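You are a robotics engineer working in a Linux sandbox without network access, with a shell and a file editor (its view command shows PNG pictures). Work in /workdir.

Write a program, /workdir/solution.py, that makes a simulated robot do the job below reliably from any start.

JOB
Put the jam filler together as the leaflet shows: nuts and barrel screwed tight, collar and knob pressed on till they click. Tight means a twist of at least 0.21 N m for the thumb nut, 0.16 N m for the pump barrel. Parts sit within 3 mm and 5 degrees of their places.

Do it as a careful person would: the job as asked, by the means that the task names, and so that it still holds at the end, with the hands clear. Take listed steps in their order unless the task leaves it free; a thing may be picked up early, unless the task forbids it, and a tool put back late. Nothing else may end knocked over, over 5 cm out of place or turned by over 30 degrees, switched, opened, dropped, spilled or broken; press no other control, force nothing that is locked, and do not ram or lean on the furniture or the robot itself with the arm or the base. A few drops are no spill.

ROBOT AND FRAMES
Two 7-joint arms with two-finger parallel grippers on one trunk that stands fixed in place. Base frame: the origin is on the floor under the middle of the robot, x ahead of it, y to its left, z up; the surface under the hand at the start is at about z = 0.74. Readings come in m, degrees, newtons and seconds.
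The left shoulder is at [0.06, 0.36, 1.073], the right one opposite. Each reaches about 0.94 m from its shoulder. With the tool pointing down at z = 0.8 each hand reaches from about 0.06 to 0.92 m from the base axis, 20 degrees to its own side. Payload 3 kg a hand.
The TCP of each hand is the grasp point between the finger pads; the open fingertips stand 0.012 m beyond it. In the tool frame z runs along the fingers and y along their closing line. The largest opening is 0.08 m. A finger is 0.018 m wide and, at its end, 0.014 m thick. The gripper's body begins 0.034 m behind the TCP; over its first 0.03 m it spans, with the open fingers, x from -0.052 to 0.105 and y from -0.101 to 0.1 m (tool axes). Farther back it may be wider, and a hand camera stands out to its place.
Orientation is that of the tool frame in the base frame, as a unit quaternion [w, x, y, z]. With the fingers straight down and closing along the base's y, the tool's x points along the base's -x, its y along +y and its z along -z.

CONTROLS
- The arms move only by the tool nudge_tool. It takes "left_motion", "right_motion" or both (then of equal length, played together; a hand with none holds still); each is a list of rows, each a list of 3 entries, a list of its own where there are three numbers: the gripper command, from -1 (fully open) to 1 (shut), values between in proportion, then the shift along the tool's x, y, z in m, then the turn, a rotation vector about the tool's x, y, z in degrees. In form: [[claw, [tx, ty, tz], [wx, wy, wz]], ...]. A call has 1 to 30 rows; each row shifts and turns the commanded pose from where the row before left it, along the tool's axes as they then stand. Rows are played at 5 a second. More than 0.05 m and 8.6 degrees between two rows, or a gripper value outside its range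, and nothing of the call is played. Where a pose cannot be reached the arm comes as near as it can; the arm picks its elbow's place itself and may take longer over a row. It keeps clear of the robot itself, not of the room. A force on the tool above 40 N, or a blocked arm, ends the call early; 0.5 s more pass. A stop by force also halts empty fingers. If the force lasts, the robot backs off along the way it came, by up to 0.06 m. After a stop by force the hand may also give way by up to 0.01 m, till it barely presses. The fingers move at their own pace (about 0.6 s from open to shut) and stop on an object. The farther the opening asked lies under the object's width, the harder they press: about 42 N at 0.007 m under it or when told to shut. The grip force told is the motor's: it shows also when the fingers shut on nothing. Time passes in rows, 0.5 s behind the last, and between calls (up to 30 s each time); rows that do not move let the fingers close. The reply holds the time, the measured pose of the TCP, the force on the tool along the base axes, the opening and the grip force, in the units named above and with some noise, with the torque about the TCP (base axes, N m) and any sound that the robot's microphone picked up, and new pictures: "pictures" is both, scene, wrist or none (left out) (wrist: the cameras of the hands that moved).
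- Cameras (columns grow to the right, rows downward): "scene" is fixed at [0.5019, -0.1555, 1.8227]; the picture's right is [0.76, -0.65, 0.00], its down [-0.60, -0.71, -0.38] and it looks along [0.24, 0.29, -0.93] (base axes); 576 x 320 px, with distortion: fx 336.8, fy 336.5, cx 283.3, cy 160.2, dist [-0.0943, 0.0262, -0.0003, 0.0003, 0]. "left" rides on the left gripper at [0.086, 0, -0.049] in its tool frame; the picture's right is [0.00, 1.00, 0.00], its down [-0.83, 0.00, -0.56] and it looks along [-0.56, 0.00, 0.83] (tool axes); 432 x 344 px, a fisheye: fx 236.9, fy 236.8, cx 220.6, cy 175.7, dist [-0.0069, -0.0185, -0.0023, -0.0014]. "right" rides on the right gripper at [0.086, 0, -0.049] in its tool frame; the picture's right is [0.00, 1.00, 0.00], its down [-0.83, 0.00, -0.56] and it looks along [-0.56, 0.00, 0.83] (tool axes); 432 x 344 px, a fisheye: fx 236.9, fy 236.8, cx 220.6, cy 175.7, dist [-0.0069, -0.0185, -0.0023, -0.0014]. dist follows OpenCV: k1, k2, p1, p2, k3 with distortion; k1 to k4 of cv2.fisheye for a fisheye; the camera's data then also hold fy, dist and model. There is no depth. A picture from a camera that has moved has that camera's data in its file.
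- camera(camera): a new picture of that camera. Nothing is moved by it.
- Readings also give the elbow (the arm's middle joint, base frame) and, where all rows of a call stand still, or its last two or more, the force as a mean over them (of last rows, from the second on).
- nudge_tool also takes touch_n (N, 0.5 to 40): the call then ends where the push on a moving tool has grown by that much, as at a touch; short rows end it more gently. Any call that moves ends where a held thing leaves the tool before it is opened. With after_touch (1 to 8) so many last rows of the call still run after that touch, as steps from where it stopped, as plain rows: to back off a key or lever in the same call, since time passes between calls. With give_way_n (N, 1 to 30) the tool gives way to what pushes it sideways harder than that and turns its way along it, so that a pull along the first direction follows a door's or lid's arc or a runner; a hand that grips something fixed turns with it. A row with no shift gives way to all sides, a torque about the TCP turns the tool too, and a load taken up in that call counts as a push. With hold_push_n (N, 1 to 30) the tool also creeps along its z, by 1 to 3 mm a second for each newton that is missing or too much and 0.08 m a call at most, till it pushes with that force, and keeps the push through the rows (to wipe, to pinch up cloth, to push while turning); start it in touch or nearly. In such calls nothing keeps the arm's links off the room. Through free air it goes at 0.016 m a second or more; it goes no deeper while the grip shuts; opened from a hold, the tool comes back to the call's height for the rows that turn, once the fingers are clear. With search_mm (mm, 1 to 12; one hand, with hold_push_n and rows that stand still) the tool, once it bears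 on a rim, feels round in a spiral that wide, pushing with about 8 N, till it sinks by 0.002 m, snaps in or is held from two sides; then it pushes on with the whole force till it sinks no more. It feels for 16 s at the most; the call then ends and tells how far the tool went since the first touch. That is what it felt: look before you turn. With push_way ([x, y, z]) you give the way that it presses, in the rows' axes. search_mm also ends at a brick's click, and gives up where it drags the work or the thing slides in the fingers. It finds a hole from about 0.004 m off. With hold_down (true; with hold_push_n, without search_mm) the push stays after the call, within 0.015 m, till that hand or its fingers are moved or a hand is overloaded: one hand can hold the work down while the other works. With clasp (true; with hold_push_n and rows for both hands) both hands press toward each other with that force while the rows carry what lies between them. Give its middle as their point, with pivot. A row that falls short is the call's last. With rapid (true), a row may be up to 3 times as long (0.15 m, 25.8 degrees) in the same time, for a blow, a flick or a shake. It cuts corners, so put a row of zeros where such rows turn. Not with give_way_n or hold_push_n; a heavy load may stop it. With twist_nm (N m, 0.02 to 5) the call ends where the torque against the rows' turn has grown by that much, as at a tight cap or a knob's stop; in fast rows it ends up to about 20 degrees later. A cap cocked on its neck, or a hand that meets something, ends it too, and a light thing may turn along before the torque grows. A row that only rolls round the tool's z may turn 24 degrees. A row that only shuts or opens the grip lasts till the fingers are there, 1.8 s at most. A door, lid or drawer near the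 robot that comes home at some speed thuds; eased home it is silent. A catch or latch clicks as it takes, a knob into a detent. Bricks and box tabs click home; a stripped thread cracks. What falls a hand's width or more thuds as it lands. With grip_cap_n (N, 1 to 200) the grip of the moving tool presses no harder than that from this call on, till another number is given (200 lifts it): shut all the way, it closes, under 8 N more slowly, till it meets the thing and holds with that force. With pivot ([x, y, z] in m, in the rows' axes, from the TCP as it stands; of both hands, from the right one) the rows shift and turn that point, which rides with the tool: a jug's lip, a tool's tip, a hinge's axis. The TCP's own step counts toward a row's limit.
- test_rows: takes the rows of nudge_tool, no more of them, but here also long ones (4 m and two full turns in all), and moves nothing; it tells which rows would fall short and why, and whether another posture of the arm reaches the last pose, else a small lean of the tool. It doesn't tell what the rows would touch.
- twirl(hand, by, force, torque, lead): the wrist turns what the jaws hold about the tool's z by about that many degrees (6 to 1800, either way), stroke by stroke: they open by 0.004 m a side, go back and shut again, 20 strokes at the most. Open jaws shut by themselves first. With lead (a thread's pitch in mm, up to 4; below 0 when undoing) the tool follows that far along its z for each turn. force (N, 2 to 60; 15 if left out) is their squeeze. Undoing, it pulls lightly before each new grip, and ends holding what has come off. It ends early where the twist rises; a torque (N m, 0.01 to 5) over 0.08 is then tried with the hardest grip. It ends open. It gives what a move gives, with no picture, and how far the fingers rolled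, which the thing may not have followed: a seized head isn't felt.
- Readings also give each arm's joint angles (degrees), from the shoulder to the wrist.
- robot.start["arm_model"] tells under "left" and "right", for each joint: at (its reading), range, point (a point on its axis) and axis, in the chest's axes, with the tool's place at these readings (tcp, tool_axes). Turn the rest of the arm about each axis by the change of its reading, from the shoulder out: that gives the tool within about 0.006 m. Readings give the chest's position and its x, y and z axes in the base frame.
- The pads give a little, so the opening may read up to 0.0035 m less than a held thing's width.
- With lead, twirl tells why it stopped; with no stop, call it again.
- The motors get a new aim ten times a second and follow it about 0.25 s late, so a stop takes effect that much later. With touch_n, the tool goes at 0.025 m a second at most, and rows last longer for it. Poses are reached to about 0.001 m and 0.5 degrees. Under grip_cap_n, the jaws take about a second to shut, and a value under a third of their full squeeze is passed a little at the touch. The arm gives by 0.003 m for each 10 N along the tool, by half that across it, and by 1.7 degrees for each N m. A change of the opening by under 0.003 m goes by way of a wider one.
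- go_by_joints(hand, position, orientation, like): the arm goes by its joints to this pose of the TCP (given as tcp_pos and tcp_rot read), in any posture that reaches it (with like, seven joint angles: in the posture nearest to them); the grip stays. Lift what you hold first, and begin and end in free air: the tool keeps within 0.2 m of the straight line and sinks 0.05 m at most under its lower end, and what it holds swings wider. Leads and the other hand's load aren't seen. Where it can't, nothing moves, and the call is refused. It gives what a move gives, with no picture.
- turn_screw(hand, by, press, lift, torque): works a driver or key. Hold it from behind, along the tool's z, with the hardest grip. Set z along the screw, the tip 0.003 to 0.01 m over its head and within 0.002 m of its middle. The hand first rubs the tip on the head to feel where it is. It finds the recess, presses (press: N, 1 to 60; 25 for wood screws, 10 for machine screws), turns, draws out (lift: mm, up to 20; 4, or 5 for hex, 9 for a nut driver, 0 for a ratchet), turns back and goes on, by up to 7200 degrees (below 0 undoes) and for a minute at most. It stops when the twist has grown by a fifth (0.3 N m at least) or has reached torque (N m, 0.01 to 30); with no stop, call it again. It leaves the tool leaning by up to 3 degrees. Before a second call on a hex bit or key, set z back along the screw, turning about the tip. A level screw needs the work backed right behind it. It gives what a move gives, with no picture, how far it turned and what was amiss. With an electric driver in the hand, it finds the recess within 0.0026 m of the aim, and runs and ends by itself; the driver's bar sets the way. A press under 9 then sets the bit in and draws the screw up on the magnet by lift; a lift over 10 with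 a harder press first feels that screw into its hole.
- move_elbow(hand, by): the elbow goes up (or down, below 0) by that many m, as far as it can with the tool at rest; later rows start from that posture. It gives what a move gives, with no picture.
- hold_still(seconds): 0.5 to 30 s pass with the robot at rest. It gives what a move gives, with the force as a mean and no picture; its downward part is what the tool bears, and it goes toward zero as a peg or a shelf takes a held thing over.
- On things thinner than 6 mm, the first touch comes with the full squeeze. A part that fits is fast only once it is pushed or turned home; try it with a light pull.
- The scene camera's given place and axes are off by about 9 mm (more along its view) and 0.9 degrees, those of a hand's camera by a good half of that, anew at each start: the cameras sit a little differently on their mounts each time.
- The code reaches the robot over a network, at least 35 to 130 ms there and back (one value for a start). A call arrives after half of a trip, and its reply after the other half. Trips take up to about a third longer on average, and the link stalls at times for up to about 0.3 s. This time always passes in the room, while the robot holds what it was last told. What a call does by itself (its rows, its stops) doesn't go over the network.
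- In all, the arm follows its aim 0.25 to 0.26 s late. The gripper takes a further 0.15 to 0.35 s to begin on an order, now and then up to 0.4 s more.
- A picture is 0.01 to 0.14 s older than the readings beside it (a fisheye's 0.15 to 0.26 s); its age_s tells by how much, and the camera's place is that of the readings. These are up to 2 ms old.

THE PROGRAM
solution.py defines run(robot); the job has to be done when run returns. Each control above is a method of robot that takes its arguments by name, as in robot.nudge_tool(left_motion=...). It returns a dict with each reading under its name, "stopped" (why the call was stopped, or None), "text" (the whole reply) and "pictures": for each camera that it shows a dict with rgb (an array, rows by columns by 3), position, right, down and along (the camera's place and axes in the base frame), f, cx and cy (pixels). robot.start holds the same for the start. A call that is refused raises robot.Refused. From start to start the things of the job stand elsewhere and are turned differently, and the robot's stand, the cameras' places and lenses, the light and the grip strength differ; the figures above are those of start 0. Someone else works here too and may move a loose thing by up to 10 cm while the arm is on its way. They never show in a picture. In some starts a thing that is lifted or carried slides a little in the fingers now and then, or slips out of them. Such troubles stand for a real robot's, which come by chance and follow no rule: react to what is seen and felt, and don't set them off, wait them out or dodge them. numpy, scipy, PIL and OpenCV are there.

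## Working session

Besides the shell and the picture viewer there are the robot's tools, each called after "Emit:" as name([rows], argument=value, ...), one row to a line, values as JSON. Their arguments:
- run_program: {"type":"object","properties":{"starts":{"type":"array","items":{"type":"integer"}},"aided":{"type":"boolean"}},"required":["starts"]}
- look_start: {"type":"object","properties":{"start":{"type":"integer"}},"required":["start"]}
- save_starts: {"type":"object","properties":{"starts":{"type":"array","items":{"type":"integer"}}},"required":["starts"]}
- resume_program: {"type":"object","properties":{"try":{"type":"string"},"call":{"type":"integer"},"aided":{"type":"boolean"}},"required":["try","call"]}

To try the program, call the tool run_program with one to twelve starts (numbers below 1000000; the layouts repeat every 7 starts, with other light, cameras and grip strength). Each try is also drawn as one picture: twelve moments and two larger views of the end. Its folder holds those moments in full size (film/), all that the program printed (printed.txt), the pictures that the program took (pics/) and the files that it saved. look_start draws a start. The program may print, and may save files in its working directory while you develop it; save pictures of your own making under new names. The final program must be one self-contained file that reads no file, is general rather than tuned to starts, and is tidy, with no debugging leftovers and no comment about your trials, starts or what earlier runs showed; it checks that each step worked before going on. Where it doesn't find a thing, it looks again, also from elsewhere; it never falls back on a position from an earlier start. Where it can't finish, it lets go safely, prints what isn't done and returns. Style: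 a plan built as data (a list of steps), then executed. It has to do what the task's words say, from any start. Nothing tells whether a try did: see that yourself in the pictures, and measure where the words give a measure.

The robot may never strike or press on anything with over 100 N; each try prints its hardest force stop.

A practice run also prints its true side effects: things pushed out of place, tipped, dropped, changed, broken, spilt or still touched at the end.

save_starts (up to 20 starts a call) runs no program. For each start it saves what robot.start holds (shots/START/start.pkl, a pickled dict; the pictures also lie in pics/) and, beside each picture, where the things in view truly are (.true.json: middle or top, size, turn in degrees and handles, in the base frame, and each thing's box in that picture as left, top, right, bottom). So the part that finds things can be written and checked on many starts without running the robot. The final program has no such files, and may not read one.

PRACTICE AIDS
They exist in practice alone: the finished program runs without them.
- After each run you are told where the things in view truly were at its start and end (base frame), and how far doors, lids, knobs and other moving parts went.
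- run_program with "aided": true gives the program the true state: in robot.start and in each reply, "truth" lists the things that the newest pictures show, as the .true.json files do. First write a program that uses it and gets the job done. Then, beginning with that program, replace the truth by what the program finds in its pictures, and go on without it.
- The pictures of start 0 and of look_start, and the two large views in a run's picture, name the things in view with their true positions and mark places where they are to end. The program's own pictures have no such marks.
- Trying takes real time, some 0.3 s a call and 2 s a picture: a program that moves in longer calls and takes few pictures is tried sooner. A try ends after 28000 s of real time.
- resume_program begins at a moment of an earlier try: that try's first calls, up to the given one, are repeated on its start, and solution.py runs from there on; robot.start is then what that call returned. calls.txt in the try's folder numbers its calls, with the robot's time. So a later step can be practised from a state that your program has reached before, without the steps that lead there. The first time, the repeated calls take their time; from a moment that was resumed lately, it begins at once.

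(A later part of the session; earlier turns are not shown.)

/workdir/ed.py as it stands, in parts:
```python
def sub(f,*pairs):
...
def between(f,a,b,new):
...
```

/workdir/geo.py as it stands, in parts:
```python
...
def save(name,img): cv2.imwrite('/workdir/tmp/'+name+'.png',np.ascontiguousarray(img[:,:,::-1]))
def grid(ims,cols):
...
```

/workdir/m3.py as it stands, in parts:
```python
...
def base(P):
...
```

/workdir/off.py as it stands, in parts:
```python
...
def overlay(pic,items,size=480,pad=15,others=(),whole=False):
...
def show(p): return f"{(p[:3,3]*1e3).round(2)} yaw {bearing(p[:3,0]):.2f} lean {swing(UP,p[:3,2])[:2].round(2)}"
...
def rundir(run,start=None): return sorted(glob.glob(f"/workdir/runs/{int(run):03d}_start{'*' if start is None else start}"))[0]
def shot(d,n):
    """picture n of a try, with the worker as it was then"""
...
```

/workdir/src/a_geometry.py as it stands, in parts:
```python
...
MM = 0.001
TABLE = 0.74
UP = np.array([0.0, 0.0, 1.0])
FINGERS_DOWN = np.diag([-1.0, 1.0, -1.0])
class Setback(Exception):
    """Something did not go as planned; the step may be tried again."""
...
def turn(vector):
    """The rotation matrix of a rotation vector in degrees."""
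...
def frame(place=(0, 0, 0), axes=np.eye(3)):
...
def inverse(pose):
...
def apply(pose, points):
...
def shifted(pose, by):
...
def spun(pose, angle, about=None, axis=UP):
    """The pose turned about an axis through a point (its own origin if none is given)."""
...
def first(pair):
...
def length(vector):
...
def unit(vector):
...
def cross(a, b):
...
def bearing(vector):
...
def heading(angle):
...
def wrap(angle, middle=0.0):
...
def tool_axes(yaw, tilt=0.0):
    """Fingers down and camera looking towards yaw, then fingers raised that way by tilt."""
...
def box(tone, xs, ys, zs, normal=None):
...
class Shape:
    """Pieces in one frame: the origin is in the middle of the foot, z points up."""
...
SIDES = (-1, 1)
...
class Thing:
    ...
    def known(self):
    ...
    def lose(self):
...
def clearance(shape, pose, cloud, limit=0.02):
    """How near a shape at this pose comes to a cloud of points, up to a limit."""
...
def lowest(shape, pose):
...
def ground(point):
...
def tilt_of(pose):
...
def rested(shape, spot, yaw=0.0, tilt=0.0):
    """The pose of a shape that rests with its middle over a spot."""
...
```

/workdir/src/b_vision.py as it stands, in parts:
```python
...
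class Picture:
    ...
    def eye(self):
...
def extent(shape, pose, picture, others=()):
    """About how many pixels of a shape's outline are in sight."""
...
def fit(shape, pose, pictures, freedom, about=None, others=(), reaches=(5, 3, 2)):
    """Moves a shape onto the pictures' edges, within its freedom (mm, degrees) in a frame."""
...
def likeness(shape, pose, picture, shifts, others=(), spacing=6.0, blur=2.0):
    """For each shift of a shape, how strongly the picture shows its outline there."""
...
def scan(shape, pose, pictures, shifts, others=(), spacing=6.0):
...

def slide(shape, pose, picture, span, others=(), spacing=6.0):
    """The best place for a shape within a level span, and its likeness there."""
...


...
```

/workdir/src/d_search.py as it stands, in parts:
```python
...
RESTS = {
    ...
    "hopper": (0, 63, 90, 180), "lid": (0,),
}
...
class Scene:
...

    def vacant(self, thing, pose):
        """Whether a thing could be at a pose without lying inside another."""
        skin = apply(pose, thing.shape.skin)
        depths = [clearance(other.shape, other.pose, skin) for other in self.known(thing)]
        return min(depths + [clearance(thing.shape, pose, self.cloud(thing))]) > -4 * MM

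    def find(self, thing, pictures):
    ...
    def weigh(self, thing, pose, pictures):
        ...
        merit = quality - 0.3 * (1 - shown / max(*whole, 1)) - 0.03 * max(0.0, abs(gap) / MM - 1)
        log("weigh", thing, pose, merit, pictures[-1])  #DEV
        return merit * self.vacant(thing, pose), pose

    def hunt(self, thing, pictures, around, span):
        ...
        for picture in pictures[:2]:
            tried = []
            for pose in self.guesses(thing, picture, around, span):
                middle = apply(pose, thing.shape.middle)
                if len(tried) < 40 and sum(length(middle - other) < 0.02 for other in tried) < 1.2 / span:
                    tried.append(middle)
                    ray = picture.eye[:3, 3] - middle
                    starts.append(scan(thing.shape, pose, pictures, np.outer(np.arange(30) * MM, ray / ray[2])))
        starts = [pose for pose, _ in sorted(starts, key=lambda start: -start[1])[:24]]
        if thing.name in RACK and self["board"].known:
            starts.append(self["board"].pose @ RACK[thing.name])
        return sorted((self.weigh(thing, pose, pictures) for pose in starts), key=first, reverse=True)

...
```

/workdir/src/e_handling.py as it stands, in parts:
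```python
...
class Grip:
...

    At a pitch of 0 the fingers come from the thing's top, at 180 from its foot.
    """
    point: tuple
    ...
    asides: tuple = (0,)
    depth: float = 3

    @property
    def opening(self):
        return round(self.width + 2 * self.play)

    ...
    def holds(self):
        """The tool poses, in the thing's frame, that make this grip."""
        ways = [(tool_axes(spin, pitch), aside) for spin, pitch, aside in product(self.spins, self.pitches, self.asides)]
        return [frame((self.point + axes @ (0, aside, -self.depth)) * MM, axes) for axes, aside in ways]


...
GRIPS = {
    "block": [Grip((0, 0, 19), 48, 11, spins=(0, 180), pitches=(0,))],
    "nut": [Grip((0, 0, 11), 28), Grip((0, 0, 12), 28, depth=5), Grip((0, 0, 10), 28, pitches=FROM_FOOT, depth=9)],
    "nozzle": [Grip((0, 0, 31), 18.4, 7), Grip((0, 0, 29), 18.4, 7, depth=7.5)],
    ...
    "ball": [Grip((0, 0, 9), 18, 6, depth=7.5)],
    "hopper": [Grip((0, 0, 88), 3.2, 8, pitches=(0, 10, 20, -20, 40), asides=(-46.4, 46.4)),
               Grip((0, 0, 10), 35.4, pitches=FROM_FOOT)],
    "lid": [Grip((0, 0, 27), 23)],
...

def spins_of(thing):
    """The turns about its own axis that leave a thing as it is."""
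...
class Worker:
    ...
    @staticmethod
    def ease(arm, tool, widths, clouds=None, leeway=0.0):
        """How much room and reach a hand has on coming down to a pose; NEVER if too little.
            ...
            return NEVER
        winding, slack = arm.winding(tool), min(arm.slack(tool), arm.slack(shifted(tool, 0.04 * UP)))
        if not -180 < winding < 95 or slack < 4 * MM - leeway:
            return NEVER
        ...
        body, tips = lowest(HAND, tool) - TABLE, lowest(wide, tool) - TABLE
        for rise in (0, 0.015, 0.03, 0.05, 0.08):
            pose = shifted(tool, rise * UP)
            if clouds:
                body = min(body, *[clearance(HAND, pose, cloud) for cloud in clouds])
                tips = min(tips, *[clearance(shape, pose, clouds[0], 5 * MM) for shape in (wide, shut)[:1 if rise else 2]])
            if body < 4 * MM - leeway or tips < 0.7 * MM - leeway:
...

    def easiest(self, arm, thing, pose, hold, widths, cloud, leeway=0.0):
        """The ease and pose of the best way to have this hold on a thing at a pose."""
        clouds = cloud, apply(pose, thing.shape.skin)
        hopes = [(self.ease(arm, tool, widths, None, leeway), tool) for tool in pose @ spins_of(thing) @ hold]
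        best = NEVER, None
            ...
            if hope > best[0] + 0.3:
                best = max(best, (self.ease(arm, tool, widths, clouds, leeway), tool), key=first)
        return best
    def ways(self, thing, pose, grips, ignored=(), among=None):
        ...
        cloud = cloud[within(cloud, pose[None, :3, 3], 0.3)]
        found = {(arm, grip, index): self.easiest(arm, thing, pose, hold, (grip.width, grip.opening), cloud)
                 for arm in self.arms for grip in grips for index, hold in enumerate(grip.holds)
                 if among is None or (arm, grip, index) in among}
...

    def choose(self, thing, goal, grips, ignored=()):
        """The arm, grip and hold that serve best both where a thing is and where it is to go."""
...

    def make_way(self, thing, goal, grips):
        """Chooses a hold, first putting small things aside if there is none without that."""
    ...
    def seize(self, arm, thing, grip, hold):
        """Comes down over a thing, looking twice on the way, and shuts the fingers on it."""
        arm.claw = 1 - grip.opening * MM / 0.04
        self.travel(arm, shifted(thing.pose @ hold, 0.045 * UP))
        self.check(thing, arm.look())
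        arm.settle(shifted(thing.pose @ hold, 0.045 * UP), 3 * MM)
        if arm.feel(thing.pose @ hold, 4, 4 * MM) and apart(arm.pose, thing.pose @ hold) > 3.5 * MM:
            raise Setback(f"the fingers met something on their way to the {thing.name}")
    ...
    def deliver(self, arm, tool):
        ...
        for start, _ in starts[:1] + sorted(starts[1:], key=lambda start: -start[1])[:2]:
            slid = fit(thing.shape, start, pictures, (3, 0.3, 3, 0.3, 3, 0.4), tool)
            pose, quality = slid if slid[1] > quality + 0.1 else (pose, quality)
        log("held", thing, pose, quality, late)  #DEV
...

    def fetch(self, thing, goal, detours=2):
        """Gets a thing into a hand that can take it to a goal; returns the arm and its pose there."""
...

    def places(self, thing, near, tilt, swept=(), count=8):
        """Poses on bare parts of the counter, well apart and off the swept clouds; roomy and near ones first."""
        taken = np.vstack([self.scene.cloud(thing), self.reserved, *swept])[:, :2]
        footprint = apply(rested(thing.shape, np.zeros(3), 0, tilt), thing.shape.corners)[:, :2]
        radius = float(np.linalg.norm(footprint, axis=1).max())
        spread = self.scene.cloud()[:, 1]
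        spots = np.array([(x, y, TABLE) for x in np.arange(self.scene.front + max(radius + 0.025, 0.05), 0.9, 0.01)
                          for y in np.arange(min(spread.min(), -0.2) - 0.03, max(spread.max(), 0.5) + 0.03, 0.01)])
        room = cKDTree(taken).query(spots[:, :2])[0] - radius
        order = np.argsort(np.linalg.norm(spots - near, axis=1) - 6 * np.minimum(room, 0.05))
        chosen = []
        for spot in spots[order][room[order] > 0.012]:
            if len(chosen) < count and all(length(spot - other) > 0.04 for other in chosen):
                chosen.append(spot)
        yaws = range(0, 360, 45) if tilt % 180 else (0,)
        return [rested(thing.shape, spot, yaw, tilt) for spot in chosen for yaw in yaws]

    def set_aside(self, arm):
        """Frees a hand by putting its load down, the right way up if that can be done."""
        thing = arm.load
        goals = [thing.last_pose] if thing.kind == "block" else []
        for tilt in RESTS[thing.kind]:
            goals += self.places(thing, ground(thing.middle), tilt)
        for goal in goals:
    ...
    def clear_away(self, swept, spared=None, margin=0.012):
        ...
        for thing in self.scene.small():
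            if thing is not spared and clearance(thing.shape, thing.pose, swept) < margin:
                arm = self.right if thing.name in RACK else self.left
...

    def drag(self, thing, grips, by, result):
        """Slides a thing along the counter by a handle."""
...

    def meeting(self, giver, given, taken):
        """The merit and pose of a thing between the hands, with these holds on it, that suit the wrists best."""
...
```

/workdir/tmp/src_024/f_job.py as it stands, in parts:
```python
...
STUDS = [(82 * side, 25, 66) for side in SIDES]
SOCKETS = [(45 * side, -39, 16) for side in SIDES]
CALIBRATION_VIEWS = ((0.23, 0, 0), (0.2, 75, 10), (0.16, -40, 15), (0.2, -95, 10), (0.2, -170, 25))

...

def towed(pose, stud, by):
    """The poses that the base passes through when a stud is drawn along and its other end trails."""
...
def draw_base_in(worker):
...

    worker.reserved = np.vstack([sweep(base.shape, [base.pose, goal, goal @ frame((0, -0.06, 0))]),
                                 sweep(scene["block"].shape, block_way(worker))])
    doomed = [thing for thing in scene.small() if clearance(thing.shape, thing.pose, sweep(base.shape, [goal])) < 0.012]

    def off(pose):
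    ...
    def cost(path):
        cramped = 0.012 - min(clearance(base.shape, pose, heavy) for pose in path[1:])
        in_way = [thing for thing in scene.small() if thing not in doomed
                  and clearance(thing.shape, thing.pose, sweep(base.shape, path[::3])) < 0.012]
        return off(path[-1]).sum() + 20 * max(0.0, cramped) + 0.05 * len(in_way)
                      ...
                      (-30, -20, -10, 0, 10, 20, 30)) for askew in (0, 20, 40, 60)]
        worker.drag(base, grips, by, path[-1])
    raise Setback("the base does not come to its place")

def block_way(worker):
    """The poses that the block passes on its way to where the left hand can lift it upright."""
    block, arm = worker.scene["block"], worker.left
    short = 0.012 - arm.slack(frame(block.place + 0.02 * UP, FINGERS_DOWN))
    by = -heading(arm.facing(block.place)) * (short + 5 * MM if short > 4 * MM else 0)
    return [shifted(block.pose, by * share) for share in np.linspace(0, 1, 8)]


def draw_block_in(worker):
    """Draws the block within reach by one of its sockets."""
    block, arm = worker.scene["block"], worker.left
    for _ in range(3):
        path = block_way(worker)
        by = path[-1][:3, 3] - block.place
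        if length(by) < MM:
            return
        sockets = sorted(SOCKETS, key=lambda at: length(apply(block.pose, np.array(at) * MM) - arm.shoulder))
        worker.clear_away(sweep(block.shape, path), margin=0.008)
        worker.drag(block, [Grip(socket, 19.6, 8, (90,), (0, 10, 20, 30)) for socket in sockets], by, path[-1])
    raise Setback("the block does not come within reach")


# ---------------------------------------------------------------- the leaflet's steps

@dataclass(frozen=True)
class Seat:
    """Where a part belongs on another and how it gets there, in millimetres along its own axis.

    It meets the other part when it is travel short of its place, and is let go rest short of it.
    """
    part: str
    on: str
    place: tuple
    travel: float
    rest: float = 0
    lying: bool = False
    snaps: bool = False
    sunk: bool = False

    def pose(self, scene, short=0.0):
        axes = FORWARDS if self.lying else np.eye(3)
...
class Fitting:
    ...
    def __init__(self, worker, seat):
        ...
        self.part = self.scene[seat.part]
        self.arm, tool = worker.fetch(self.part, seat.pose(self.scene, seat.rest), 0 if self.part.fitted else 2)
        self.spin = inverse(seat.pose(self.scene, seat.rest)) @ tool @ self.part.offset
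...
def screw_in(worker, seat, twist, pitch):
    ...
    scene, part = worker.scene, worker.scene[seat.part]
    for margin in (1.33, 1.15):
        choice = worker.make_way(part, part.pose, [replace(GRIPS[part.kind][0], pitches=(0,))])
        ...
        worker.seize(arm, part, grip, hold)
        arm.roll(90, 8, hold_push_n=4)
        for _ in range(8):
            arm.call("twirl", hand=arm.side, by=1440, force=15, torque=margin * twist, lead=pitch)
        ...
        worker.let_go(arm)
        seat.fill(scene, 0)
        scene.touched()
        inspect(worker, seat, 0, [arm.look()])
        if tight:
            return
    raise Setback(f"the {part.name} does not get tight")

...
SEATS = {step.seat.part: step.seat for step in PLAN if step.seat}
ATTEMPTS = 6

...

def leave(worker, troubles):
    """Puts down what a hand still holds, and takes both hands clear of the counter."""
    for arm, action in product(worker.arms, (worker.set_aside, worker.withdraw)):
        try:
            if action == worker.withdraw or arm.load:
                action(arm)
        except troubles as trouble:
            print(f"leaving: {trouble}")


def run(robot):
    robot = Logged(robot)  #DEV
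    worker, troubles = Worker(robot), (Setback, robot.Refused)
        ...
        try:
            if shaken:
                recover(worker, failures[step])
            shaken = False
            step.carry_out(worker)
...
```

```bash
cd /workdir && cat ed.py && cat sim.py && cat sim2.py && cat tmp/h3.txt
```

```text
def sub(f,*pairs):
    p=f'/workdir/src/{f}' ; import glob; p=glob.glob(p+'*')[0]; s=open(p).read()
    for a,b in zip(pairs[::2],pairs[1::2]):
        assert s.count(a)==1,(f,s.count(a),a[:70]); s=s.replace(a,b)
    open(p,'w').write(s)
def between(f,a,b,new):
    import glob; p=glob.glob(f'/workdir/src/{f}*')[0]; s=open(p).read()
    assert s.count(a)==1,(f,s.count(a),a); i=s.index(a); j=len(s) if b is None else s.index(b,i+1)
    open(p,'w').write(s[:i]+new+s[j:])
"""planning without physics or vision: python3 sim.py first last [v]"""
import os; os.environ['OMP_NUM_THREADS']=os.environ['OPENBLAS_NUM_THREADS']='1'
import off
from off import *
G=off.__dict__
LOG=[]
def trace(*a): LOG.append(' '.join(str(round(x,1) if isinstance(x,float) else x) for x in a))
G['trace']=trace; G['tell']=lambda *a:None; G['DEV']={}
def play(self,poses,**o):
    for p in poses:
        if self.slack(p)<-0.001: trace('REACH',self.side,self.slack(p)*1e3); break
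    self.pose=poses[-1]; self.stopped=None; self.yaw=self.yaw_for(self.pose)
    if 'touch_n' in o: self.heard.append('snap')
class Pic: number=0
Arm.play=play; Arm.call=lambda self,c,**k:setattr(self,'stopped','torque asked' if c=='twirl' else None); Arm.look=lambda s:Pic()
def grip(self,o): self.opening=o or self.next_width
Arm.grip=grip
def shut_on(arm,thing,g): arm.opening=g.width*MM
Worker.shut_on=staticmethod(shut_on)
_seize=Worker.seize
def seize(self,arm,thing,g,hold):
    arm.opening=g.opening*MM; _seize(self,arm,thing,g,hold)
Worker.seize=seize
def deliver(self,arm,tool):
    self.travel(arm, arm.within_reach(shifted(tool, 0.03 * UP), 3 * MM)); arm.move(arm.within_reach(tool, MM), 0.012); return Pic(),Pic()
Worker.deliver=deliver
Scene.confirm=lambda *a:True; Scene.find=lambda *a:True
def insp(w,seat,short,pictures):
    next(seat_views(w,seat)) if not pictures else 0
    seat.fill(w.scene,short)
G['inspect']=insp
def feel(self,pose,force,step=0):
    if force==4 and step==4*MM: self.play([pose]); return False
    self.play([pose],touch_n=1); return True
Arm.feel=feel
def layout(i):
    L={}; nuts=[]
    for t in truths(i):
        k=KIND.get(t['name'])
        if k in('base','board','block','lid','cage','collar','knob'): L[k]=(*t['centre'][:2],t['yaw'])
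        if k=='nut' and all(length(np.subtract(t['centre'][:2],n[:2]))>0.01 for n in nuts): nuts.append((*t['centre'][:2],0))
    L.setdefault('board',(0.798,-0.126,-87))
    nuts.sort(); L['right nut'],L['left nut']=nuts[:2]
    return L
LAY=[layout(i) for i in range(7)]
def world(seed):
    rng=np.random.default_rng(seed); W=Worker(FakeRobot(seed%7)); sc=W.scene; sc.front=0.545
    for n in LOOSE:
        t=sc[n]; A=np.array([l[n] for l in LAY]); lo,hi=A.min(0),A.max(0); pad=(hi-lo)*0.15
        for _ in range(500):
            x,y,yaw=LAY[seed][n] if seed<7 else rng.uniform(lo-pad,hi+pad)
            pose=rested(t.shape,np.array([x,y,TABLE]),yaw)
            if seed<7 or (clearance(t.shape,pose,sc.cloud())>0.012 and sc.vacant(t,pose) and apply(pose,t.shape.corners)[:,0].min()>0.56): break
        t.pose=pose
    for n,h in RACK.items(): sc[n].pose=sc['board'].pose@h
    return W
def play_plan(W,lo=2,hi=99):
    for n,step in enumerate(PLAN):
        if n<lo or n>hi: continue
        try: step.carry_out(W)
        except Setback as e: trace('SETBACK',step.title,e); return False
    return True
if __name__=='__main__':
  for seed in range(int(sys.argv[1]),int(sys.argv[2])+1):
    LOG.clear(); t0=time.time(); W=world(seed); ok=play_plan(W)
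    print(seed,ok,round(time.time()-t0),'; '.join(l.replace('choose ','') for l in LOG if len(sys.argv)>3 and not l.startswith(('felt','tow')) or l.startswith(('SETB','REACH','stop','aside'))),flush=True)
"""recovery planning for tumbled parts: python3 sim2.py regex [n] [v]"""
from sim import *
import re, traceback
from multiprocessing import Pool
def prepared(seed,upto):
    W=world(seed); sc=W.scene; sc['base'].pose=work_place(sc)
    for t in sc.small():
        if clearance(t.shape,t.pose,sweep(sc['base'].shape,[sc['base'].pose]))<0.012: t.pose=W.places(t,ground(t.middle),0)[0]
    for n,st in enumerate(PLAN[:upto]):
        if st.seat: st.seat.fill(sc,0); sc[st.seat.part].finished=True
    if upto>8 and not sc['hopper'].fitted: sc['hopper'].pose=rested(sc['hopper'].shape,np.array([0.64,-0.25,TABLE]))
    for a in W.arms: a.pose=a.rest
    return W
def setup(a):
    n,tilt,seed=a; rng=np.random.default_rng(seed*100+n); st=PLAN[n]; W=prepared(seed%7,n); sc=W.scene; t=sc[st.seat.part]
    src=ground(t.middle); dst=ground(st.seat.pose(sc)[:3,3])
    for _ in range(300):
        spot=src+(dst-src)*rng.uniform(0,0.6)+np.r_[rng.normal(0,0.04,2),0]
        pose=rested(t.shape,spot,rng.uniform(0,360),tilt)
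        for z in (0,0.006,0.012):
            p=shifted(pose,z*UP); ok=min([clearance(o.shape,o.pose,apply(p,t.shape.skin)) for o in sc.known(t)]+[clearance(t.shape,p,sc.cloud(t))])>-0.0005
            if ok: break
        if ok and spot[0]>0.57: break
    t.pose=p; return W,st,t
def one(a):
    n,tilt,seed=a; W,st,t=setup(a); p=t.pose; LOG.clear(); t0=time.time()
    try: st.carry_out(W); r='ok'
    except Setback as e: r=f'FAIL {e}'
    except Exception: r='CRASH '+traceback.format_exc()[-700:]
    return f"{t.name} {tilt} s{seed} at {(t.last_pose if 0 else p)[:3,3].round(3)} {time.time()-t0:.0f}s {r} | "+'; '.join(l.replace('choose ','').replace(t.name+' ','') for l in LOG if l.startswith(('stop','turn','aside','REACH')+(('choose','meet') if len(sys.argv)>3 else ())))
if __name__=='__main__':
    N=int(sys.argv[2]) if len(sys.argv)>2 else 2
    jobs=[(n,tilt,s+3*n) for n,st in enumerate(PLAN) if st.seat for tilt in RESTS[st.seat.part.split()[-1]] for s in range(N) if re.search(sys.argv[1],f'{st.seat.part} {tilt}$')]
    for r in Pool(int(os.environ.get("P",2))).imap(one,jobs): print(r,flush=True)
23 28 60 at [ 0.681 -0.013  0.74 ] [([0.669, 0.139, 0.785], 42.0, 90)] 32s
    0.82 [0.668 0.139 0.785] yaw 42 tilt 90
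    0.79 [0.668 0.139 0.785] yaw -137 tilt 91
    0.0 [ 0.826 -0.096  0.755] yaw -145 tilt 180
    0.0 [0.678 0.145 0.748] yaw -16 tilt 180
23 28 63 at [0.767 0.051 0.74 ] [([0.669, 0.139, 0.785], 42.0, 90)] 37s
    0.88 [0.669 0.14  0.785] yaw 42 tilt 90
    0.86 [0.669 0.14  0.785] yaw -138 tilt 91
    0.0 [ 0.856 -0.126  0.752] yaw -98 tilt 180
    0.0 [ 0.807 -0.097  0.756] yaw -154 tilt 177
23 29 56 at [0.683 0.018 0.74 ] [([0.698, 0.12, 0.768], 28.0, 0)] 38s
    -0.0 [ 0.838 -0.085  0.748] yaw -102 tilt 174
    0.0 [ 0.787 -0.096  0.759] yaw -57 tilt 180
    0.0 [ 0.795 -0.08   0.764] yaw -175 tilt 180
    0.0 [ 0.762 -0.091  0.757] yaw 58 tilt 180
23 37 100 at [0.711 0.092 0.74 ] [([0.855, 0.095, 0.756], -103.0, 180)] 41s
    0.83 [0.855 0.095 0.756] yaw -103 tilt 180
    0.34 [0.803 0.021 0.76 ] yaw -149 tilt 180
    0.0 [ 0.843 -0.064  0.763] yaw -77 tilt 180
    0.0 [ 0.806 -0.042  0.766] yaw -139 tilt 180
23 37 103 at [0.764 0.052 0.74 ] [([0.855, 0.095, 0.756], -103.0, 180)] 41s
    0.86 [0.856 0.095 0.756] yaw -103 tilt 180
    0.0 [ 0.834 -0.086  0.768] yaw -100 tilt 180
    0.0 [ 0.844 -0.061  0.766] yaw -106 tilt 176
    0.0 [ 0.859 -0.061  0.755] yaw -76 tilt 180
23 35 79 at [0.74 0.25 0.74] [([0.821, 0.37, 0.756], -104.0, 0)] 39s
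    0.91 [0.821 0.37  0.756] yaw -105 tilt 0
    0.88 [0.821 0.37  0.756] yaw 76 tilt 180
    0.8 [0.838 0.365 0.756] yaw -104 tilt 180
    0.37 [0.82  0.37  0.755] yaw -90 tilt 180
```

```bash
cd /workdir && cat off.py && cat > /tmp/d.py <<'E'
import sys; sys.path.insert(0,'/workdir')
from off import *
d=rundir(23,29); P=[shot(d,56+k) for k in range(3)]; W=P[0].W; sc=W.scene; t=sc['block']
for p in P: p.arm=P[0].arm
if t.offset is not None: t.lose()
print([(x['name'],x['centre'],x['yaw'],x['tilt']) for x in P[0].truth if x['name'] in('pump block','filler base')])
print(show(sc['base'].pose))
pose=shifted(rested(t.shape,np.array([0.698,0.12,TABLE]),28),0.012*UP)
m,q=sc.weigh(t,pose,P); print(m,show(q),sc.vacant(t,q))
sc.refresh(P); print(show(sc['base'].pose))
m,q=sc.weigh(t,pose,P); print(m,show(q),sc.vacant(t,q))
save('a',grid([overlay(p,[(t.shape,q),(sc['base'].shape,sc['base'].pose)],400) for p in P],3))
E
python3 /tmp/d.py
```

```text
"""offline helpers: load program parts and old pictures"""
import glob, pickle, json, sys, time
import numpy as np, cv2
np.set_printoptions(suppress=True,precision=4,linewidth=200)
def log(*a,**k): pass
def trace(*a,**k): pass
def tell(*a,**k): pass
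DEV={'truth':[]}
for f in ['a_geometry','b_vision','c_motion','d_search','e_handling','f_job']:
    try: src=open(f'/workdir/src/{f}.py').read()
    except FileNotFoundError: continue
    exec(compile(src,f'/workdir/src/{f}.py','exec'))
from geo import save, grid, pk
class FakeArm:
    def __init__(s,mount=None): s.mount=np.eye(4) if mount is None else mount
def qpose(r,h):
    q=r[h+'_tcp_rot']; return frame(r[h+'_tcp_pos'],Rotation.from_quat([q[1],q[2],q[3],q[0]]).as_matrix())
def oldpic(run,n,arm,h='left'):
    d=pk(glob.glob(f'/workdir/runs/{run}_*/{n}.pkl')[0]); r=d['last']
    p=Picture(d['pic'],arm,[(hand_shapes(r[h+'_grip_width'])[0],qpose(r,h))]); p.raw=d['pic']['rgb']; return p
def overlay(pic,items,size=480,pad=15,others=(),whole=False):
    U=[]
    for shape,pose in items:
        for t,X,px,n in outline(shape,pose,pic,others,2): U.append(px)
    U=np.vstack(U) if U else np.array([[0,0],[432,344.]]); lo,hi=U.min(0),U.max(0)
    if whole: lo,hi=np.array([15,0]),np.array([417,344])
    m=(lo+hi)/2; half=(hi-lo).max()/2+pad; k=size/2/half
    M=np.array([[-k,0,size/2+k*m[0]],[0,-k,size/2+k*m[1]]]); im=cv2.warpAffine(pic.raw,M,(size,size),flags=cv2.INTER_CUBIC)
    for q in U@M[:,:2].T+M[:,2]: cv2.circle(im,tuple((q*16).astype(int)),10,(0,255,255),-1,cv2.LINE_AA,4)
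    return im
def flat(x,y,yaw,z=0.74): return frame([x,y,z],turn(UP*yaw))
def show(p): return f"{(p[:3,3]*1e3).round(2)} yaw {bearing(p[:3,0]):.2f} lean {swing(UP,p[:3,2])[:2].round(2)}"
def truths(s):
    T={}
    for f in sorted(glob.glob(f'/workdir/shots/{s%7}/pics/*.true.json')+glob.glob(f'/workdir/shots/{s%7+7}/pics/*.true.json')):
        for t in json.load(open(f))['things']: T[(t['name'],tuple(t['centre']))]=t
    return list(T.values())
KIND={'filler base':'base','pump block':'block','jam nozzle':'nozzle','valve cage':'cage','valve ball':'ball','jam hopper':'hopper','hopper lid':'lid','piston':'piston','thumb nut':'nut','pump barrel':'barrel','barrel collar':'collar','pump knob':'knob','draining board':'board'}
def terr(thing,T):
    c=[t for t in T if KIND.get(t['name'])==thing.kind]
    if not c or not thing.known: return None
    t=min(c,key=lambda t:length(t['centre']-thing.middle)); return (thing.middle-t['centre'])*1e3,t
class FakeRobot:
    def __init__(s,i): s.start=pk(f'/workdir/shots/{i}/start.pkl')
def rundir(run,start=None): return sorted(glob.glob(f"/workdir/runs/{int(run):03d}_start{'*' if start is None else start}"))[0]
def shot(d,n):
    """picture n of a try, with the worker as it was then"""
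    s=pk(f'{d}/p{n}.pkl'); W=Worker(FakeRobot(0)); st=s['state']
    by={**W.scene.things,'left':W.left,'right':W.right,None:None}
    for k,(c,o,f) in st['things'].items():
        t=W.scene[k]; t.carrier,t.offset,t.fitted=by[c],None if o is None else np.array(o),f
    for a in W.arms:
        m,a.claw,l=st['arms'][a.side]; a.mount,a.load=np.array(m),by[l]
    W.scene.front=st['front']
    arm=by[s['side']]; arm.pose,arm.opening=s['pose'],s['opening']
    data={**s['data'],'rgb':cv2.imdecode(s['data']['rgb'],1)}
    p=Picture(data,arm); p.raw=data['rgb']; p.truth=s['truth']; p.W=W; p.number=n
    return p
def sheet(d,ns,name='a',cols=4,lines=True,k=1.0):
    ims=[]
    for n in ns:
        p=shot(d,n); sc=p.W.scene; im=cv2.resize(np.ascontiguousarray(p.raw[::-1,::-1]),None,fx=k,fy=k,interpolation=cv2.INTER_CUBIC)
        if lines:
            for t in sc.known():
                for _,X,px,_n in outline(t.shape,t.pose,p,sc.screens(t),4):
                    for q in (np.array([431,343])-px+.5)*k-.5: cv2.circle(im,tuple((q*16).astype(int)),8,(0,255,255),-1,cv2.LINE_AA,4)
        cv2.putText(im,str(n),(4,16),0,0.6,(255,255,0),2); ims.append(im)
    save(name,grid(ims,cols))
[('filler base', [0.676, 0.174, 0.784], -73.0, 0), ('pump block', [0.698, 0.12, 0.768], 28.0, 0)]
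[675.82 174.2  740.  ] yaw -73.48 lean [0. 0.]
0.982673263807091 [694.27 127.69 752.12] yaw 27.69 lean [-0.  0.] True
[675.82 174.2  740.  ] yaw -73.48 lean [0. 0.]
0.982673263807091 [694.27 127.69 752.12] yaw 27.69 lean [-0.  0.] True
```

```bash
cd /workdir && cat >> /tmp/d.py <<'E'
for pic in P[:2]:
    t0=time.time(); G=sc.guesses(t,pic,np.array([0.683,0.018,TABLE]),0.17); print(len(G),time.time()-t0)
    for i,g in enumerate(G[:400]):
        m=apply(g,t.shape.middle)
        near=length((m-[0.698,0.12,0])[:2])<0.025 and abs(wrap(bearing(g[:3,0])-28))<8
        if i<6 or near: print(i,m.round(3),round(bearing(g[:3,0])),round(tilt_of(g)),near, likeness(t.shape,g,pic,np.zeros((1,3)),(),12,3).round(2), extent(t.shape,g,pic))
E
python3 /tmp/d.py
```

```text
[('filler base', [0.676, 0.174, 0.784], -73.0, 0), ('pump block', [0.698, 0.12, 0.768], 28.0, 0)]
[675.82 174.2  740.  ] yaw -73.48 lean [0. 0.]
0.982673263807091 [694.27 127.69 752.12] yaw 27.69 lean [-0.  0.] True
[675.82 174.2  740.  ] yaw -73.48 lean [0. 0.]
0.982673263807091 [694.27 127.69 752.12] yaw 27.69 lean [-0.  0.] True
444 13.947018384933472
0 [ 0.829 -0.081  0.773] 146 90 False [0.31] 216
1 [ 0.788 -0.047  0.773] -29 90 False [0.55] 330
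2 [ 0.829 -0.081  0.773] -39 90 False [0.26] 210
3 [ 0.795 -0.047  0.773] 156 90 False [0.33] 306
4 [ 0.741 -0.053  0.773] 136 90 False [0.68] 258
5 [ 0.775 -0.081  0.756] -49 180 False [0.75] 264
20 [0.707 0.123 0.756] 29 0 True [0.67] 870
444 11.930428266525269
0 [ 0.686 -0.115  0.756] 126 180 False [0.77] 306
1 [ 0.605 -0.115  0.756] -126 180 False [0.7] 192
2 [ 0.686 -0.087  0.773] -126 90 False [0.24] 312
3 [ 0.618 -0.101  0.773] 58 90 False [0.26] 288
4 [ 0.673 -0.148  0.773] -117 90 False [0.63] 120
5 [ 0.632 -0.108  0.773] 78 90 False [0.29] 252
131 [0.7   0.117 0.756] 29 0 True [0.61] 1002
193 [0.686 0.13  0.756] 29 180 True [0.59] 732
```

View /workdir/tmp/a.png

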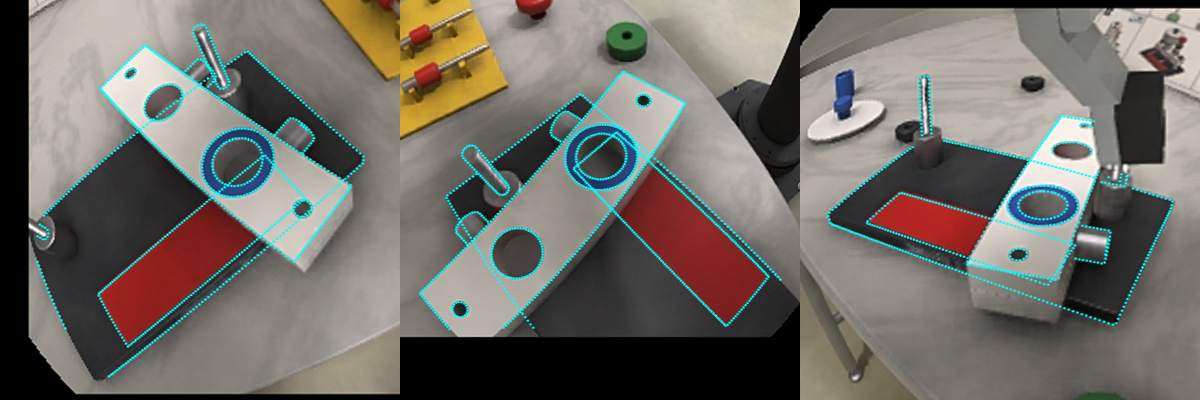

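```bash
cd /workdir && cat > /tmp/e.py <<'E'
import sys; sys.path.insert(0,'/workdir')
from ed import *
sub('d_','''            tried = []
            for pose in self.guesses(thing, picture, around, span):
                middle = apply(pose, thing.shape.middle)
                if len(tried) < 40 and sum(length(middle - other) < 0.02 for other in tried) < 1.2 / span:
                    tried.append(middle)
                    ray = picture.eye[:3, 3] - middle
                    starts.append(scan(thing.shape, pose, pictures, np.outer(np.arange(30) * MM, ray / ray[2])))
''','''            tried = []
            for pose in self.guesses(thing, picture, around, span)[:300]:
                middle = apply(pose, thing.shape.middle)
                if len(tried) < 40 and sum(length(middle - other) < 0.02 for other in tried) < 1.2 / span:
                    ray = picture.eye[:3, 3] - middle
                    start = scan(thing.shape, pose, pictures, np.outer(np.arange(30) * MM, ray / ray[2]))
                    if self.vacant(thing, start[0], 7 * MM):
                        tried.append(middle)
                        starts.append(start)
''','''    def vacant(self, thing, pose):''','''    def vacant(self, thing, pose, overlap=4 * MM):''',
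'''        skin = apply(pose, thing.shape.skin)
        depths = [clearance(other.shape, other.pose, skin) for other in self.known(thing)]
        return min(depths + [clearance(thing.shape, pose, self.cloud(thing))]) > -4 * MM
''','''        skin, middle = apply(pose, thing.shape.skin), apply(pose, thing.shape.middle)
        near = [other for other in self.known(thing)
                if length(other.middle - middle) < other.shape.radius + thing.shape.radius]
        return all(clearance(other.shape, other.pose, skin) > -overlap
                   and clearance(thing.shape, pose, apply(other.pose, other.shape.skin)) > -overlap for other in near)
''','''        log("weigh", thing, pose, merit, pictures[-1])  #DEV
''','''        if thing.kind == "block" and tilt_of(pose) > 45:
            merit -= 0.05
        log("weigh", thing, pose, merit, pictures[-1])  #DEV
''')
sub('e_','''    At a pitch of 0 the fingers come from the thing's top, at 180 from its foot.
''','''    At a pitch of 0 the fingers come from the thing's top, at 180 from its foot. A grip
    with an aside is on a rim: one finger goes inside, so it has to come along the axis.
''','''    depth: float = 3

''','''    depth: float = 3
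    rolls: tuple = (0,)

''','''        ways = [(tool_axes(spin, pitch), aside) for spin, pitch, aside in product(self.spins, self.pitches, self.asides)]
        return [frame((self.point + axes @ (0, aside, -self.depth)) * MM, axes) for axes, aside in ways]
''','''        turns = [tool_axes(spin, pitch) @ turn(UP * roll) for spin, pitch, roll in product(self.spins, self.pitches, self.rolls)]
        return [frame((self.point + axes @ (0, aside, -self.depth)) * MM, axes) for axes, aside in product(turns, self.asides)]

    def entry(self, pose):
        """The direction from which the fingers come to a thing at a pose."""
        return pose[:3, 2] if any(self.asides) else UP
''','''    "block": [Grip((0, 0, 19), 48, 11, spins=(0, 180), pitches=(0,))],
''','''    "block": [Grip((0, 0, 19), 48, 11, spins=(0, 180), pitches=(0,)),
              Grip((0, 0, 13), 48, 11, spins=(0, 180), pitches=(160, 180, 200)),
              Grip((0, -15, 16), 31.7, 11, spins=(90,), pitches=(90,), rolls=(-90, 90))],
''','''    "hopper": [Grip((0, 0, 88), 3.2, 8, pitches=(0, 10, 20, -20, 40), asides=(-46.4, 46.4)),
''','''    "hopper": [Grip((0, 0, 88), 3.2, 8, pitches=(0, 10, 20, -20), asides=(-46.4, 46.4)),
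               Grip((2.5, 0, 91), 5.7, 8, pitches=(30, 40), asides=(-45.2, 45.2)),
''','''    def ease(arm, tool, widths, clouds=None, leeway=0.0):''','''    def ease(arm, tool, widths, clouds=None, leeway=0.0, entry=UP):''',
'''arm.slack(shifted(tool, 0.04 * UP)))
        if not -180''','''arm.slack(shifted(tool, 0.04 * entry)))
        if not -180''',
'''        for rise in (0, 0.015, 0.03, 0.05, 0.08):
            pose = shifted(tool, rise * UP)
''','''        for out, rise in ((0, 0), (0.015, 0), (0.03, 0), (0.045, 0.005), (0.045, 0.035)):
            pose = shifted(tool, out * entry + rise * UP)
''','''[:1 if rise else 2]])''','''[:1 if out else 2]])''',
'''    def easiest(self, arm, thing, pose, hold, widths, cloud, leeway=0.0):''','''    def easiest(self, arm, thing, pose, hold, widths, cloud, leeway=0.0, entry=UP):''',
'''(self.ease(arm, tool, widths, None, leeway), tool)''','''(self.ease(arm, tool, widths, None, leeway, entry), tool)''',
'''(self.ease(arm, tool, widths, clouds, leeway), tool)''','''(self.ease(arm, tool, widths, clouds, leeway, entry), tool)''',
'''        found = {(arm, grip, index): self.easiest(arm, thing, pose, hold, (grip.width, grip.opening), cloud)
''','''        found = {(arm, grip, index): self.easiest(arm, thing, pose, hold, (grip.width, grip.opening), cloud,
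                                                  entry=grip.entry(pose))
''','''        arm.claw = 1 - grip.opening * MM / 0.04
        self.travel(arm, shifted(thing.pose @ hold, 0.045 * UP))
        self.check(thing, arm.look())
        arm.settle(shifted(thing.pose @ hold, 0.045 * UP), 3 * MM)
''','''        arm.claw, off = 1 - grip.opening * MM / 0.04, 0.045 * grip.entry(thing.pose)
        self.travel(arm, shifted(thing.pose @ hold, off))
        self.check(thing, arm.look())
        arm.settle(shifted(thing.pose @ hold, off), 3 * MM)
''','''    def fetch(self, thing, goal, detours=2):''','''    def fetch(self, thing, goal, detours=3):''',
)
between('e_','''    def places(self''','''    def set_aside(''','''    def places(self, thing, near, tilt, swept=(), count=8):
        """Poses on bare parts of the counter, well apart and off the swept clouds; roomy and near ones first."""
        shape, front = thing.shape, self.scene.front
        taken = np.vstack([self.scene.cloud(thing), self.reserved, *swept])
        footprint = apply(rested(shape, np.zeros(3), 0, tilt), shape.corners)[:, :2]
        radius = min(float(np.linalg.norm(footprint, axis=1).max()), 0.065)
        spread = self.scene.cloud()[:, 1]
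        spots = np.array([(x, y, TABLE) for x in np.arange(front + max(radius + 0.025, 0.05), 0.9, 0.01)
                          for y in np.arange(min(spread.min(), -0.2) - 0.03, max(spread.max(), 0.5) + 0.03, 0.01)])
        room = cKDTree(taken[:, :2]).query(spots[:, :2])[0] - radius
        order = np.argsort(np.linalg.norm(spots - near, axis=1) - 6 * np.minimum(room, 0.05))
        chosen = []
        for spot in spots[order][room[order] > 0.012]:
            if len(chosen) < count and all(length(spot - other) > 0.04 for other in chosen):
                chosen.append(spot)
        yaws = range(0, 360, 45) if tilt % 180 or thing.kind == "block" else (0,)
        poses = [rested(shape, spot, yaw, tilt) for spot in chosen for yaw in yaws]
        return [pose for pose in poses if clearance(shape, pose, taken) > 0.007 and self.on_counter(shape, pose)]

    def on_counter(self, shape, pose):
        return apply(pose, shape.corners)[:, 0].min() > self.scene.front + 0.015

''')
sub('e_','''clearance(thing.shape, thing.pose, swept) < margin:''','''clearance(thing.shape, thing.pose, swept, margin) < margin:''')
between('e_','''    def drag(self''','''    def meeting(''','''    def drag(self, thing, grips, path, result):
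        """Slides or rolls a thing along the counter by a handle; the path is that of a thing that follows it exactly."""
        choice = self.make_way(thing, path[-1], grips)
        if choice is None:
            raise Setback(f"the {thing.name} is out of reach")
        arm, grip, hold = choice
        self.seize(arm, thing, grip, hold)
        arm.play([pose @ inverse(path[0]) @ arm.pose for pose in path[1:]], touch_n=30)
        self.let_go(arm, 0.012)
        thing.pose, thing.views = result, []
        if tilt_of(result) > 5 or not self.scene.find(thing, [self.view(arm, thing.middle, 0.24)]):
            thing.lose()
            self.locate(thing)

    def shove(self, thing):
        """Draws a thing that no hand can grasp towards open space, with the shut fingertips on its top."""
        shape, cloud = thing.shape, self.scene.cloud(thing)
        skin = apply(thing.pose, shape.skin)
        top = skin[skin[:, 2] > skin[:, 2].max() - 2 * MM].mean(0)
        tools = [frame(top, tool_axes(yaw, lean)) @ frame((0, 0, -0.014))
                 for yaw, lean in product(ALL_ROUND[::2], range(-45, 46, 15))]
        starts = [(self.ease(arm, tool, (0, 0), (cloud,)), arm, tool) for arm, tool in product(self.arms, tools)]
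        best = NEVER, None, None, None
        for angle in ALL_ROUND:
            by = 0.05 * heading(angle)
            room = [clearance(shape, shifted(thing.pose, share * by), cloud, 0.04) for share in (0, 0.2, 0.5, 1)]
            if min(room) > min(room[0], 0) - MM and self.on_counter(shape, shifted(thing.pose, by)):
                gain = (room[-1] - length(thing.middle + by - MEETING)) / MM
                for ease, arm, tool in sorted(starts, key=first, reverse=True)[:8]:
                    ease += min(self.ease(arm, shifted(tool, share * by), (0, 0), (cloud,)) for share in (0.5, 1))
                    best = max(best, (ease + gain, arm, tool, by), key=first)
        merit, arm, tool, by = best
        if merit == NEVER:
            raise Setback(f"no hand can get at the {thing.name}")
        trace("shove", thing.name, arm.side, by, round(length(split(tool, 0)[1])))  #DEV
        hold, arm.claw = inverse(thing.pose) @ tool, 0.97
        self.travel(arm, shifted(tool, 0.03 * UP))
        self.check(thing, arm.look())
        arm.settle(shifted(thing.pose @ hold, 0.015 * UP), MM, 2)
        arm.feel(shifted(thing.pose @ hold, -0.012 * UP), 3)
        arm.feel(shifted(arm.pose, by), 25, 5 * MM)
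        self.let_go(arm, 0)
        thing.pose = shifted(thing.pose, by)
        thing.lose()
        self.locate(thing)

    # ------------------------------------------------------------ changing the hold

    def restand(self, thing, goal):
        """Puts a thing where, and the way up that, a hand can take it on to its goal; or at least in the open."""
        upright, *others = RESTS[thing.kind]
        others = [tilt for tilt in others if min(tilt, 360 - tilt) < tilt_of(thing.pose) + 10]
        spot = self.stopover(thing, goal, upright)
        if spot is None and abs(tilt_of(thing.pose) - upright) > 30:
            spot = self.turn_over(thing, upright)
        for then, tilt in [*product([goal], others), *product([None], [upright] + others)]:
            if spot is None:
                spot = self.stopover(thing, then, tilt)
        if spot is None:
            self.shove(thing)
        else:
            self.put_down(thing, spot)

    def stopover(self, thing, goal, tilt):
        """A pose on the counter that one hold can bring a thing to and another take it on from, or None."""
        grips = GRIPS[thing.kind]
        start = self.ways(thing, thing.pose, grips, self.scene.small()).keys()
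        end = start if goal is None else self.ways(thing, goal, grips).keys()
        best, choice = NEVER, None
        for pose in self.places(thing, np.array([self.scene.front + 0.1, 0, TABLE]), tilt, count=4 if tilt else 12):
            there = self.ways(thing, pose, grips, among=start | end)
            merit = sum(max((there[key][0] for key in side & there.keys()), default=NEVER) for side in (start, end))
            if merit > best:
                best, choice = merit, pose
        trace("stopover", thing.name, tilt, choice is not None and choice[:3, 3], best)  #DEV
        return choice

''')
sub('e_','''def spins_of(thing):''','''def slid(pose, by):
    """The poses, 5 mm apart, that a thing passes on a straight way."""
    return [shifted(pose, by * share) for share in np.linspace(0, 1, int(length(by) / (5 * MM)) + 2)]


def spins_of(thing):''')
sub('b_','''def slide(shape''','''def slide(shape''')
sub('e_','''            slid = fit(thing.shape, start, pictures, (3, 0.3, 3, 0.3, 3, 0.4), tool)
            pose, quality = slid if slid[1] > quality + 0.1 else (pose, quality)''','''            trial = fit(thing.shape, start, pictures, (3, 0.3, 3, 0.3, 3, 0.4), tool)
            pose, quality = trial if trial[1] > quality + 0.1 else (pose, quality)''')

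sub('f_','''SOCKETS = [(45 * side, -39, 16) for side in SIDES]
''','''SOCKET_GRIPS = [Grip((45 * side, -39, 16), 19.6, 8, (90,), tuple(range(0, 181, 10))) for side in SIDES]
FOOTPRINT = Shape(box(None, (-120, 120), (-65, 65), (0, 60)), box(None, (-55, 55), (-95, 0), (0, 60)))
''','''    worker.reserved = np.vstack([sweep(base.shape, [base.pose, goal, goal @ frame((0, -0.06, 0))]),
                                 sweep(scene["block"].shape, block_way(worker))])
    doomed = [thing for thing in scene.small() if clearance(thing.shape, thing.pose, sweep(base.shape, [goal])) < 0.012]
''','''    reserve(worker, goal, sweep(base.shape, [base.pose]), sweep(scene["block"].shape, block_way(worker)))
    worker.clear_away(sweep(FOOTPRINT, [goal]), margin=0.022)
''','''        in_way = [thing for thing in scene.small() if thing not in doomed
                  and clearance(''','''        in_way = [thing for thing in scene.small()
                  if clearance(''','''        worker.drag(base, grips, by, path[-1])''','''        worker.drag(base, grips, slid(base.pose, by), path[-1])''',
'''def towed(''','''def reserve(worker, pose, *clouds):
    """Keeps things from being put down round a base at this pose, or in these clouds."""
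    worker.reserved = np.vstack([sweep(FOOTPRINT, [pose, pose @ frame((0, -0.03, 0))]), *clouds])


def towed(''','''0 if self.part.fitted else 2)''','''0 if self.part.fitted else 3)''',
'''        draw_block_in(worker)
        worker.check(base''','''        draw_block_in(worker)
        reserve(worker, base.pose)
        roll_block_upright(worker)
        worker.check(base''',
'''    for margin in (1.33, 1.15):''','''    for margin in (1.33, 1.25, 1.15, 1.15):''',
'''        arm.roll(90, 8, hold_push_n=4)
        for _ in range(8):''','''        if seat.short(scene) > seat.rest - 2:
            arm.roll(90, 8, hold_push_n=4)
        for _ in range(3):''',
'''        seat.fill(scene, 0)
        scene.touched()
        inspect(worker, seat, 0, [arm.look()])
        if tight:
            return
''','''        seat.fill(scene, 0)
        scene.touched()
        inspect(worker, seat, 0, [arm.look()])
        if tight:
            return
''',
'''ATTEMPTS = 6''','''ATTEMPTS = 8''')
between('f_','''def block_way(worker):''','''# ---------------------------------------------------------------- the leaflet''','''def block_way(worker):
    """The poses that the block passes on its way to where the left hand can lift it upright."""
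    block, arm = worker.scene["block"], worker.left
    middle = apply(block.pose, (0, 0, 0.016))
    short = 0.012 - arm.slack(frame(middle + 4 * MM * UP, FINGERS_DOWN))
    return slid(block.pose, -heading(arm.facing(middle)) * (short + 5 * MM if short > 4 * MM else 0))


def draw_block_in(worker):
    """Draws the block within reach by one of its sockets."""
    block = worker.scene["block"]
    for _ in range(3):
        path = block_way(worker)
        if apart(path[0], path[-1]) < MM:
            return
        worker.clear_away(sweep(block.shape, path[::3] + path[-1:]), margin=0.008)
        worker.drag(block, SOCKET_GRIPS, path, path[-1])
    raise Setback("the block does not come within reach")


def rolled(shape, pose):
    """The poses of a thing that is tipped about a lower edge, along its x, until it is nearly on its next side."""
    corners, axis = apply(pose, shape.corners), unit(pose[:3, 0] * (1, 1, 0))
    lower = corners[corners[:, 2] < corners[:, 2].min() + 3 * MM]
    edge = lower[(lower @ cross(axis, UP)).argmax()]
    return [spun(pose, angle, edge, axis) for angle in range(0, 81, 4)]


def roll_block_upright(worker):
    """Rolls a block that has tumbled, by a socket: from its top onto its back, and from there onto its foot."""
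    scene, block = worker.scene, worker.scene["block"]

    def merit(pose):
        path = rolled(block.shape, pose)
        if not all(worker.on_counter(block.shape, at) and clearance(block.shape, at, scene.cloud(block)) > 6 * MM
                   for at in path[::5]):
            return NEVER
        return max(worker.holds(block, pose, path[-1], SOCKET_GRIPS).values(), key=first, default=[NEVER])[0]

    for _ in range(7):
        if tilt_of(block.pose) < 45:
            return
        tilt = 180 if tilt_of(block.pose) > 135 else 270
        if lowest(block.shape, block.pose) > TABLE + 3 * MM or merit(block.pose) == NEVER:
            spots = sorted(worker.places(block, ground(block.middle), tilt, count=6), key=merit, reverse=True)
            spots = [spot for spot in spots[:12] if merit(spot) > NEVER
                     and worker.holds(block, block.pose, spot, GRIPS["block"], scene.small())]
            trace("block spots", len(spots), spots and show(spots[0]))  #DEV
            if not spots:
                worker.shove(block)
                continue
            worker.put_down(block, spots[0])
        path = rolled(block.shape, block.pose)
        trace("roll", tilt, show(block.pose))  #DEV
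        worker.drag(block, SOCKET_GRIPS, path, rested(block.shape, ground(apply(path[-1], block.shape.middle)),
                                                      bearing(block.pose[:3, 0]), (tilt + 90) % 360))
    raise Setback("the block does not come upright")


''')
between('e_','''    def choose(self''','''    def make_way(''','''    def holds(self, thing, start, goal, grips, ignored=()):
        """The joint ease, and the first tool pose, of every arm, grip and hold that works at both of two poses."""
        here = self.ways(thing, start, grips, ignored)
        there = self.ways(thing, goal, grips, ignored, here)
        return {key: (here[key][0] + ease, here[key][1]) for key, (ease, _) in there.items()}

    def choose(self, thing, goal, grips, ignored=()):
        """The arm, grip and hold that serve best both where a thing is and where it is to go."""
        holds = self.holds(thing, thing.pose, goal, grips, ignored)
        if not holds:
            return None
        key = max(holds, key=lambda key: holds[key][0] - 12 * grips.index(key[1]) - 3 * self.tried[key])
        self.tried[key] += 1
        trace("choose", thing.name, key[0].side, grips.index(key[1]), holds[key][0], round(key[0].winding(holds[key][1])), round(length(split(holds[key][1], 0)[1])))  #DEV
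        return key[0], key[1], inverse(thing.pose) @ holds[key][1]

''')
between('f_','''def leave(worker''','''def run(robot):''','''def leave(worker, troubles):
    """Puts down what a hand still holds, and takes both hands clear of the counter."""
    for arm, action in product(worker.arms, (worker.set_aside, worker.withdraw)):
        try:
            free_hands(worker)
            if action == worker.withdraw or arm.load:
                action(arm)
        except troubles as trouble:
            print(f"leaving: {trouble}")


''')
sub('f_','''    if shaken:
        free_hands(worker)
    leave(''','''    leave(''')
E
python3 /tmp/e.py && grep -n "slid" src/*.py
```

```text
src/b_vision.py:275:def slide(shape, pose, picture, span, others=(), spacing=6.0):
src/b_vision.py:290:                pose, _ = slide(thing.shape, pose, picture, 0.03, others)
src/d_search.py:84:            nearby = slide(shape, thing.pose, picture, span, others)[0]
src/d_search.py:122:            yield slide(thing.shape, last, picture, 0.1, others, 12)[0]
src/d_search.py:133:                poses = sorted(poses, key=lambda pose: -slide(thing.shape, pose, picture, 3 * MM, (), 12)[1])[:3]
src/d_search.py:134:            yield max((slide(thing.shape, pose, picture, span, others) for pose in poses), key=lambda x: x[1])[0]
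src/d_search.py:234:            return sum(slide(self[name].shape, pose @ holder, picture, 0.005)[1]
src/e_handling.py:65:def slid(pose, by):
src/e_handling.py:298:        """Carries the load to a pose and measures how it sits, for it may have slid or turned on the way."""
src/f_job.py:107:        worker.drag(base, grips, slid(base.pose, by), path[-1])
src/f_job.py:116:    return slid(block.pose, -heading(arm.facing(middle)) * (short + 5 * MM if short > 4 * MM else 0))
```

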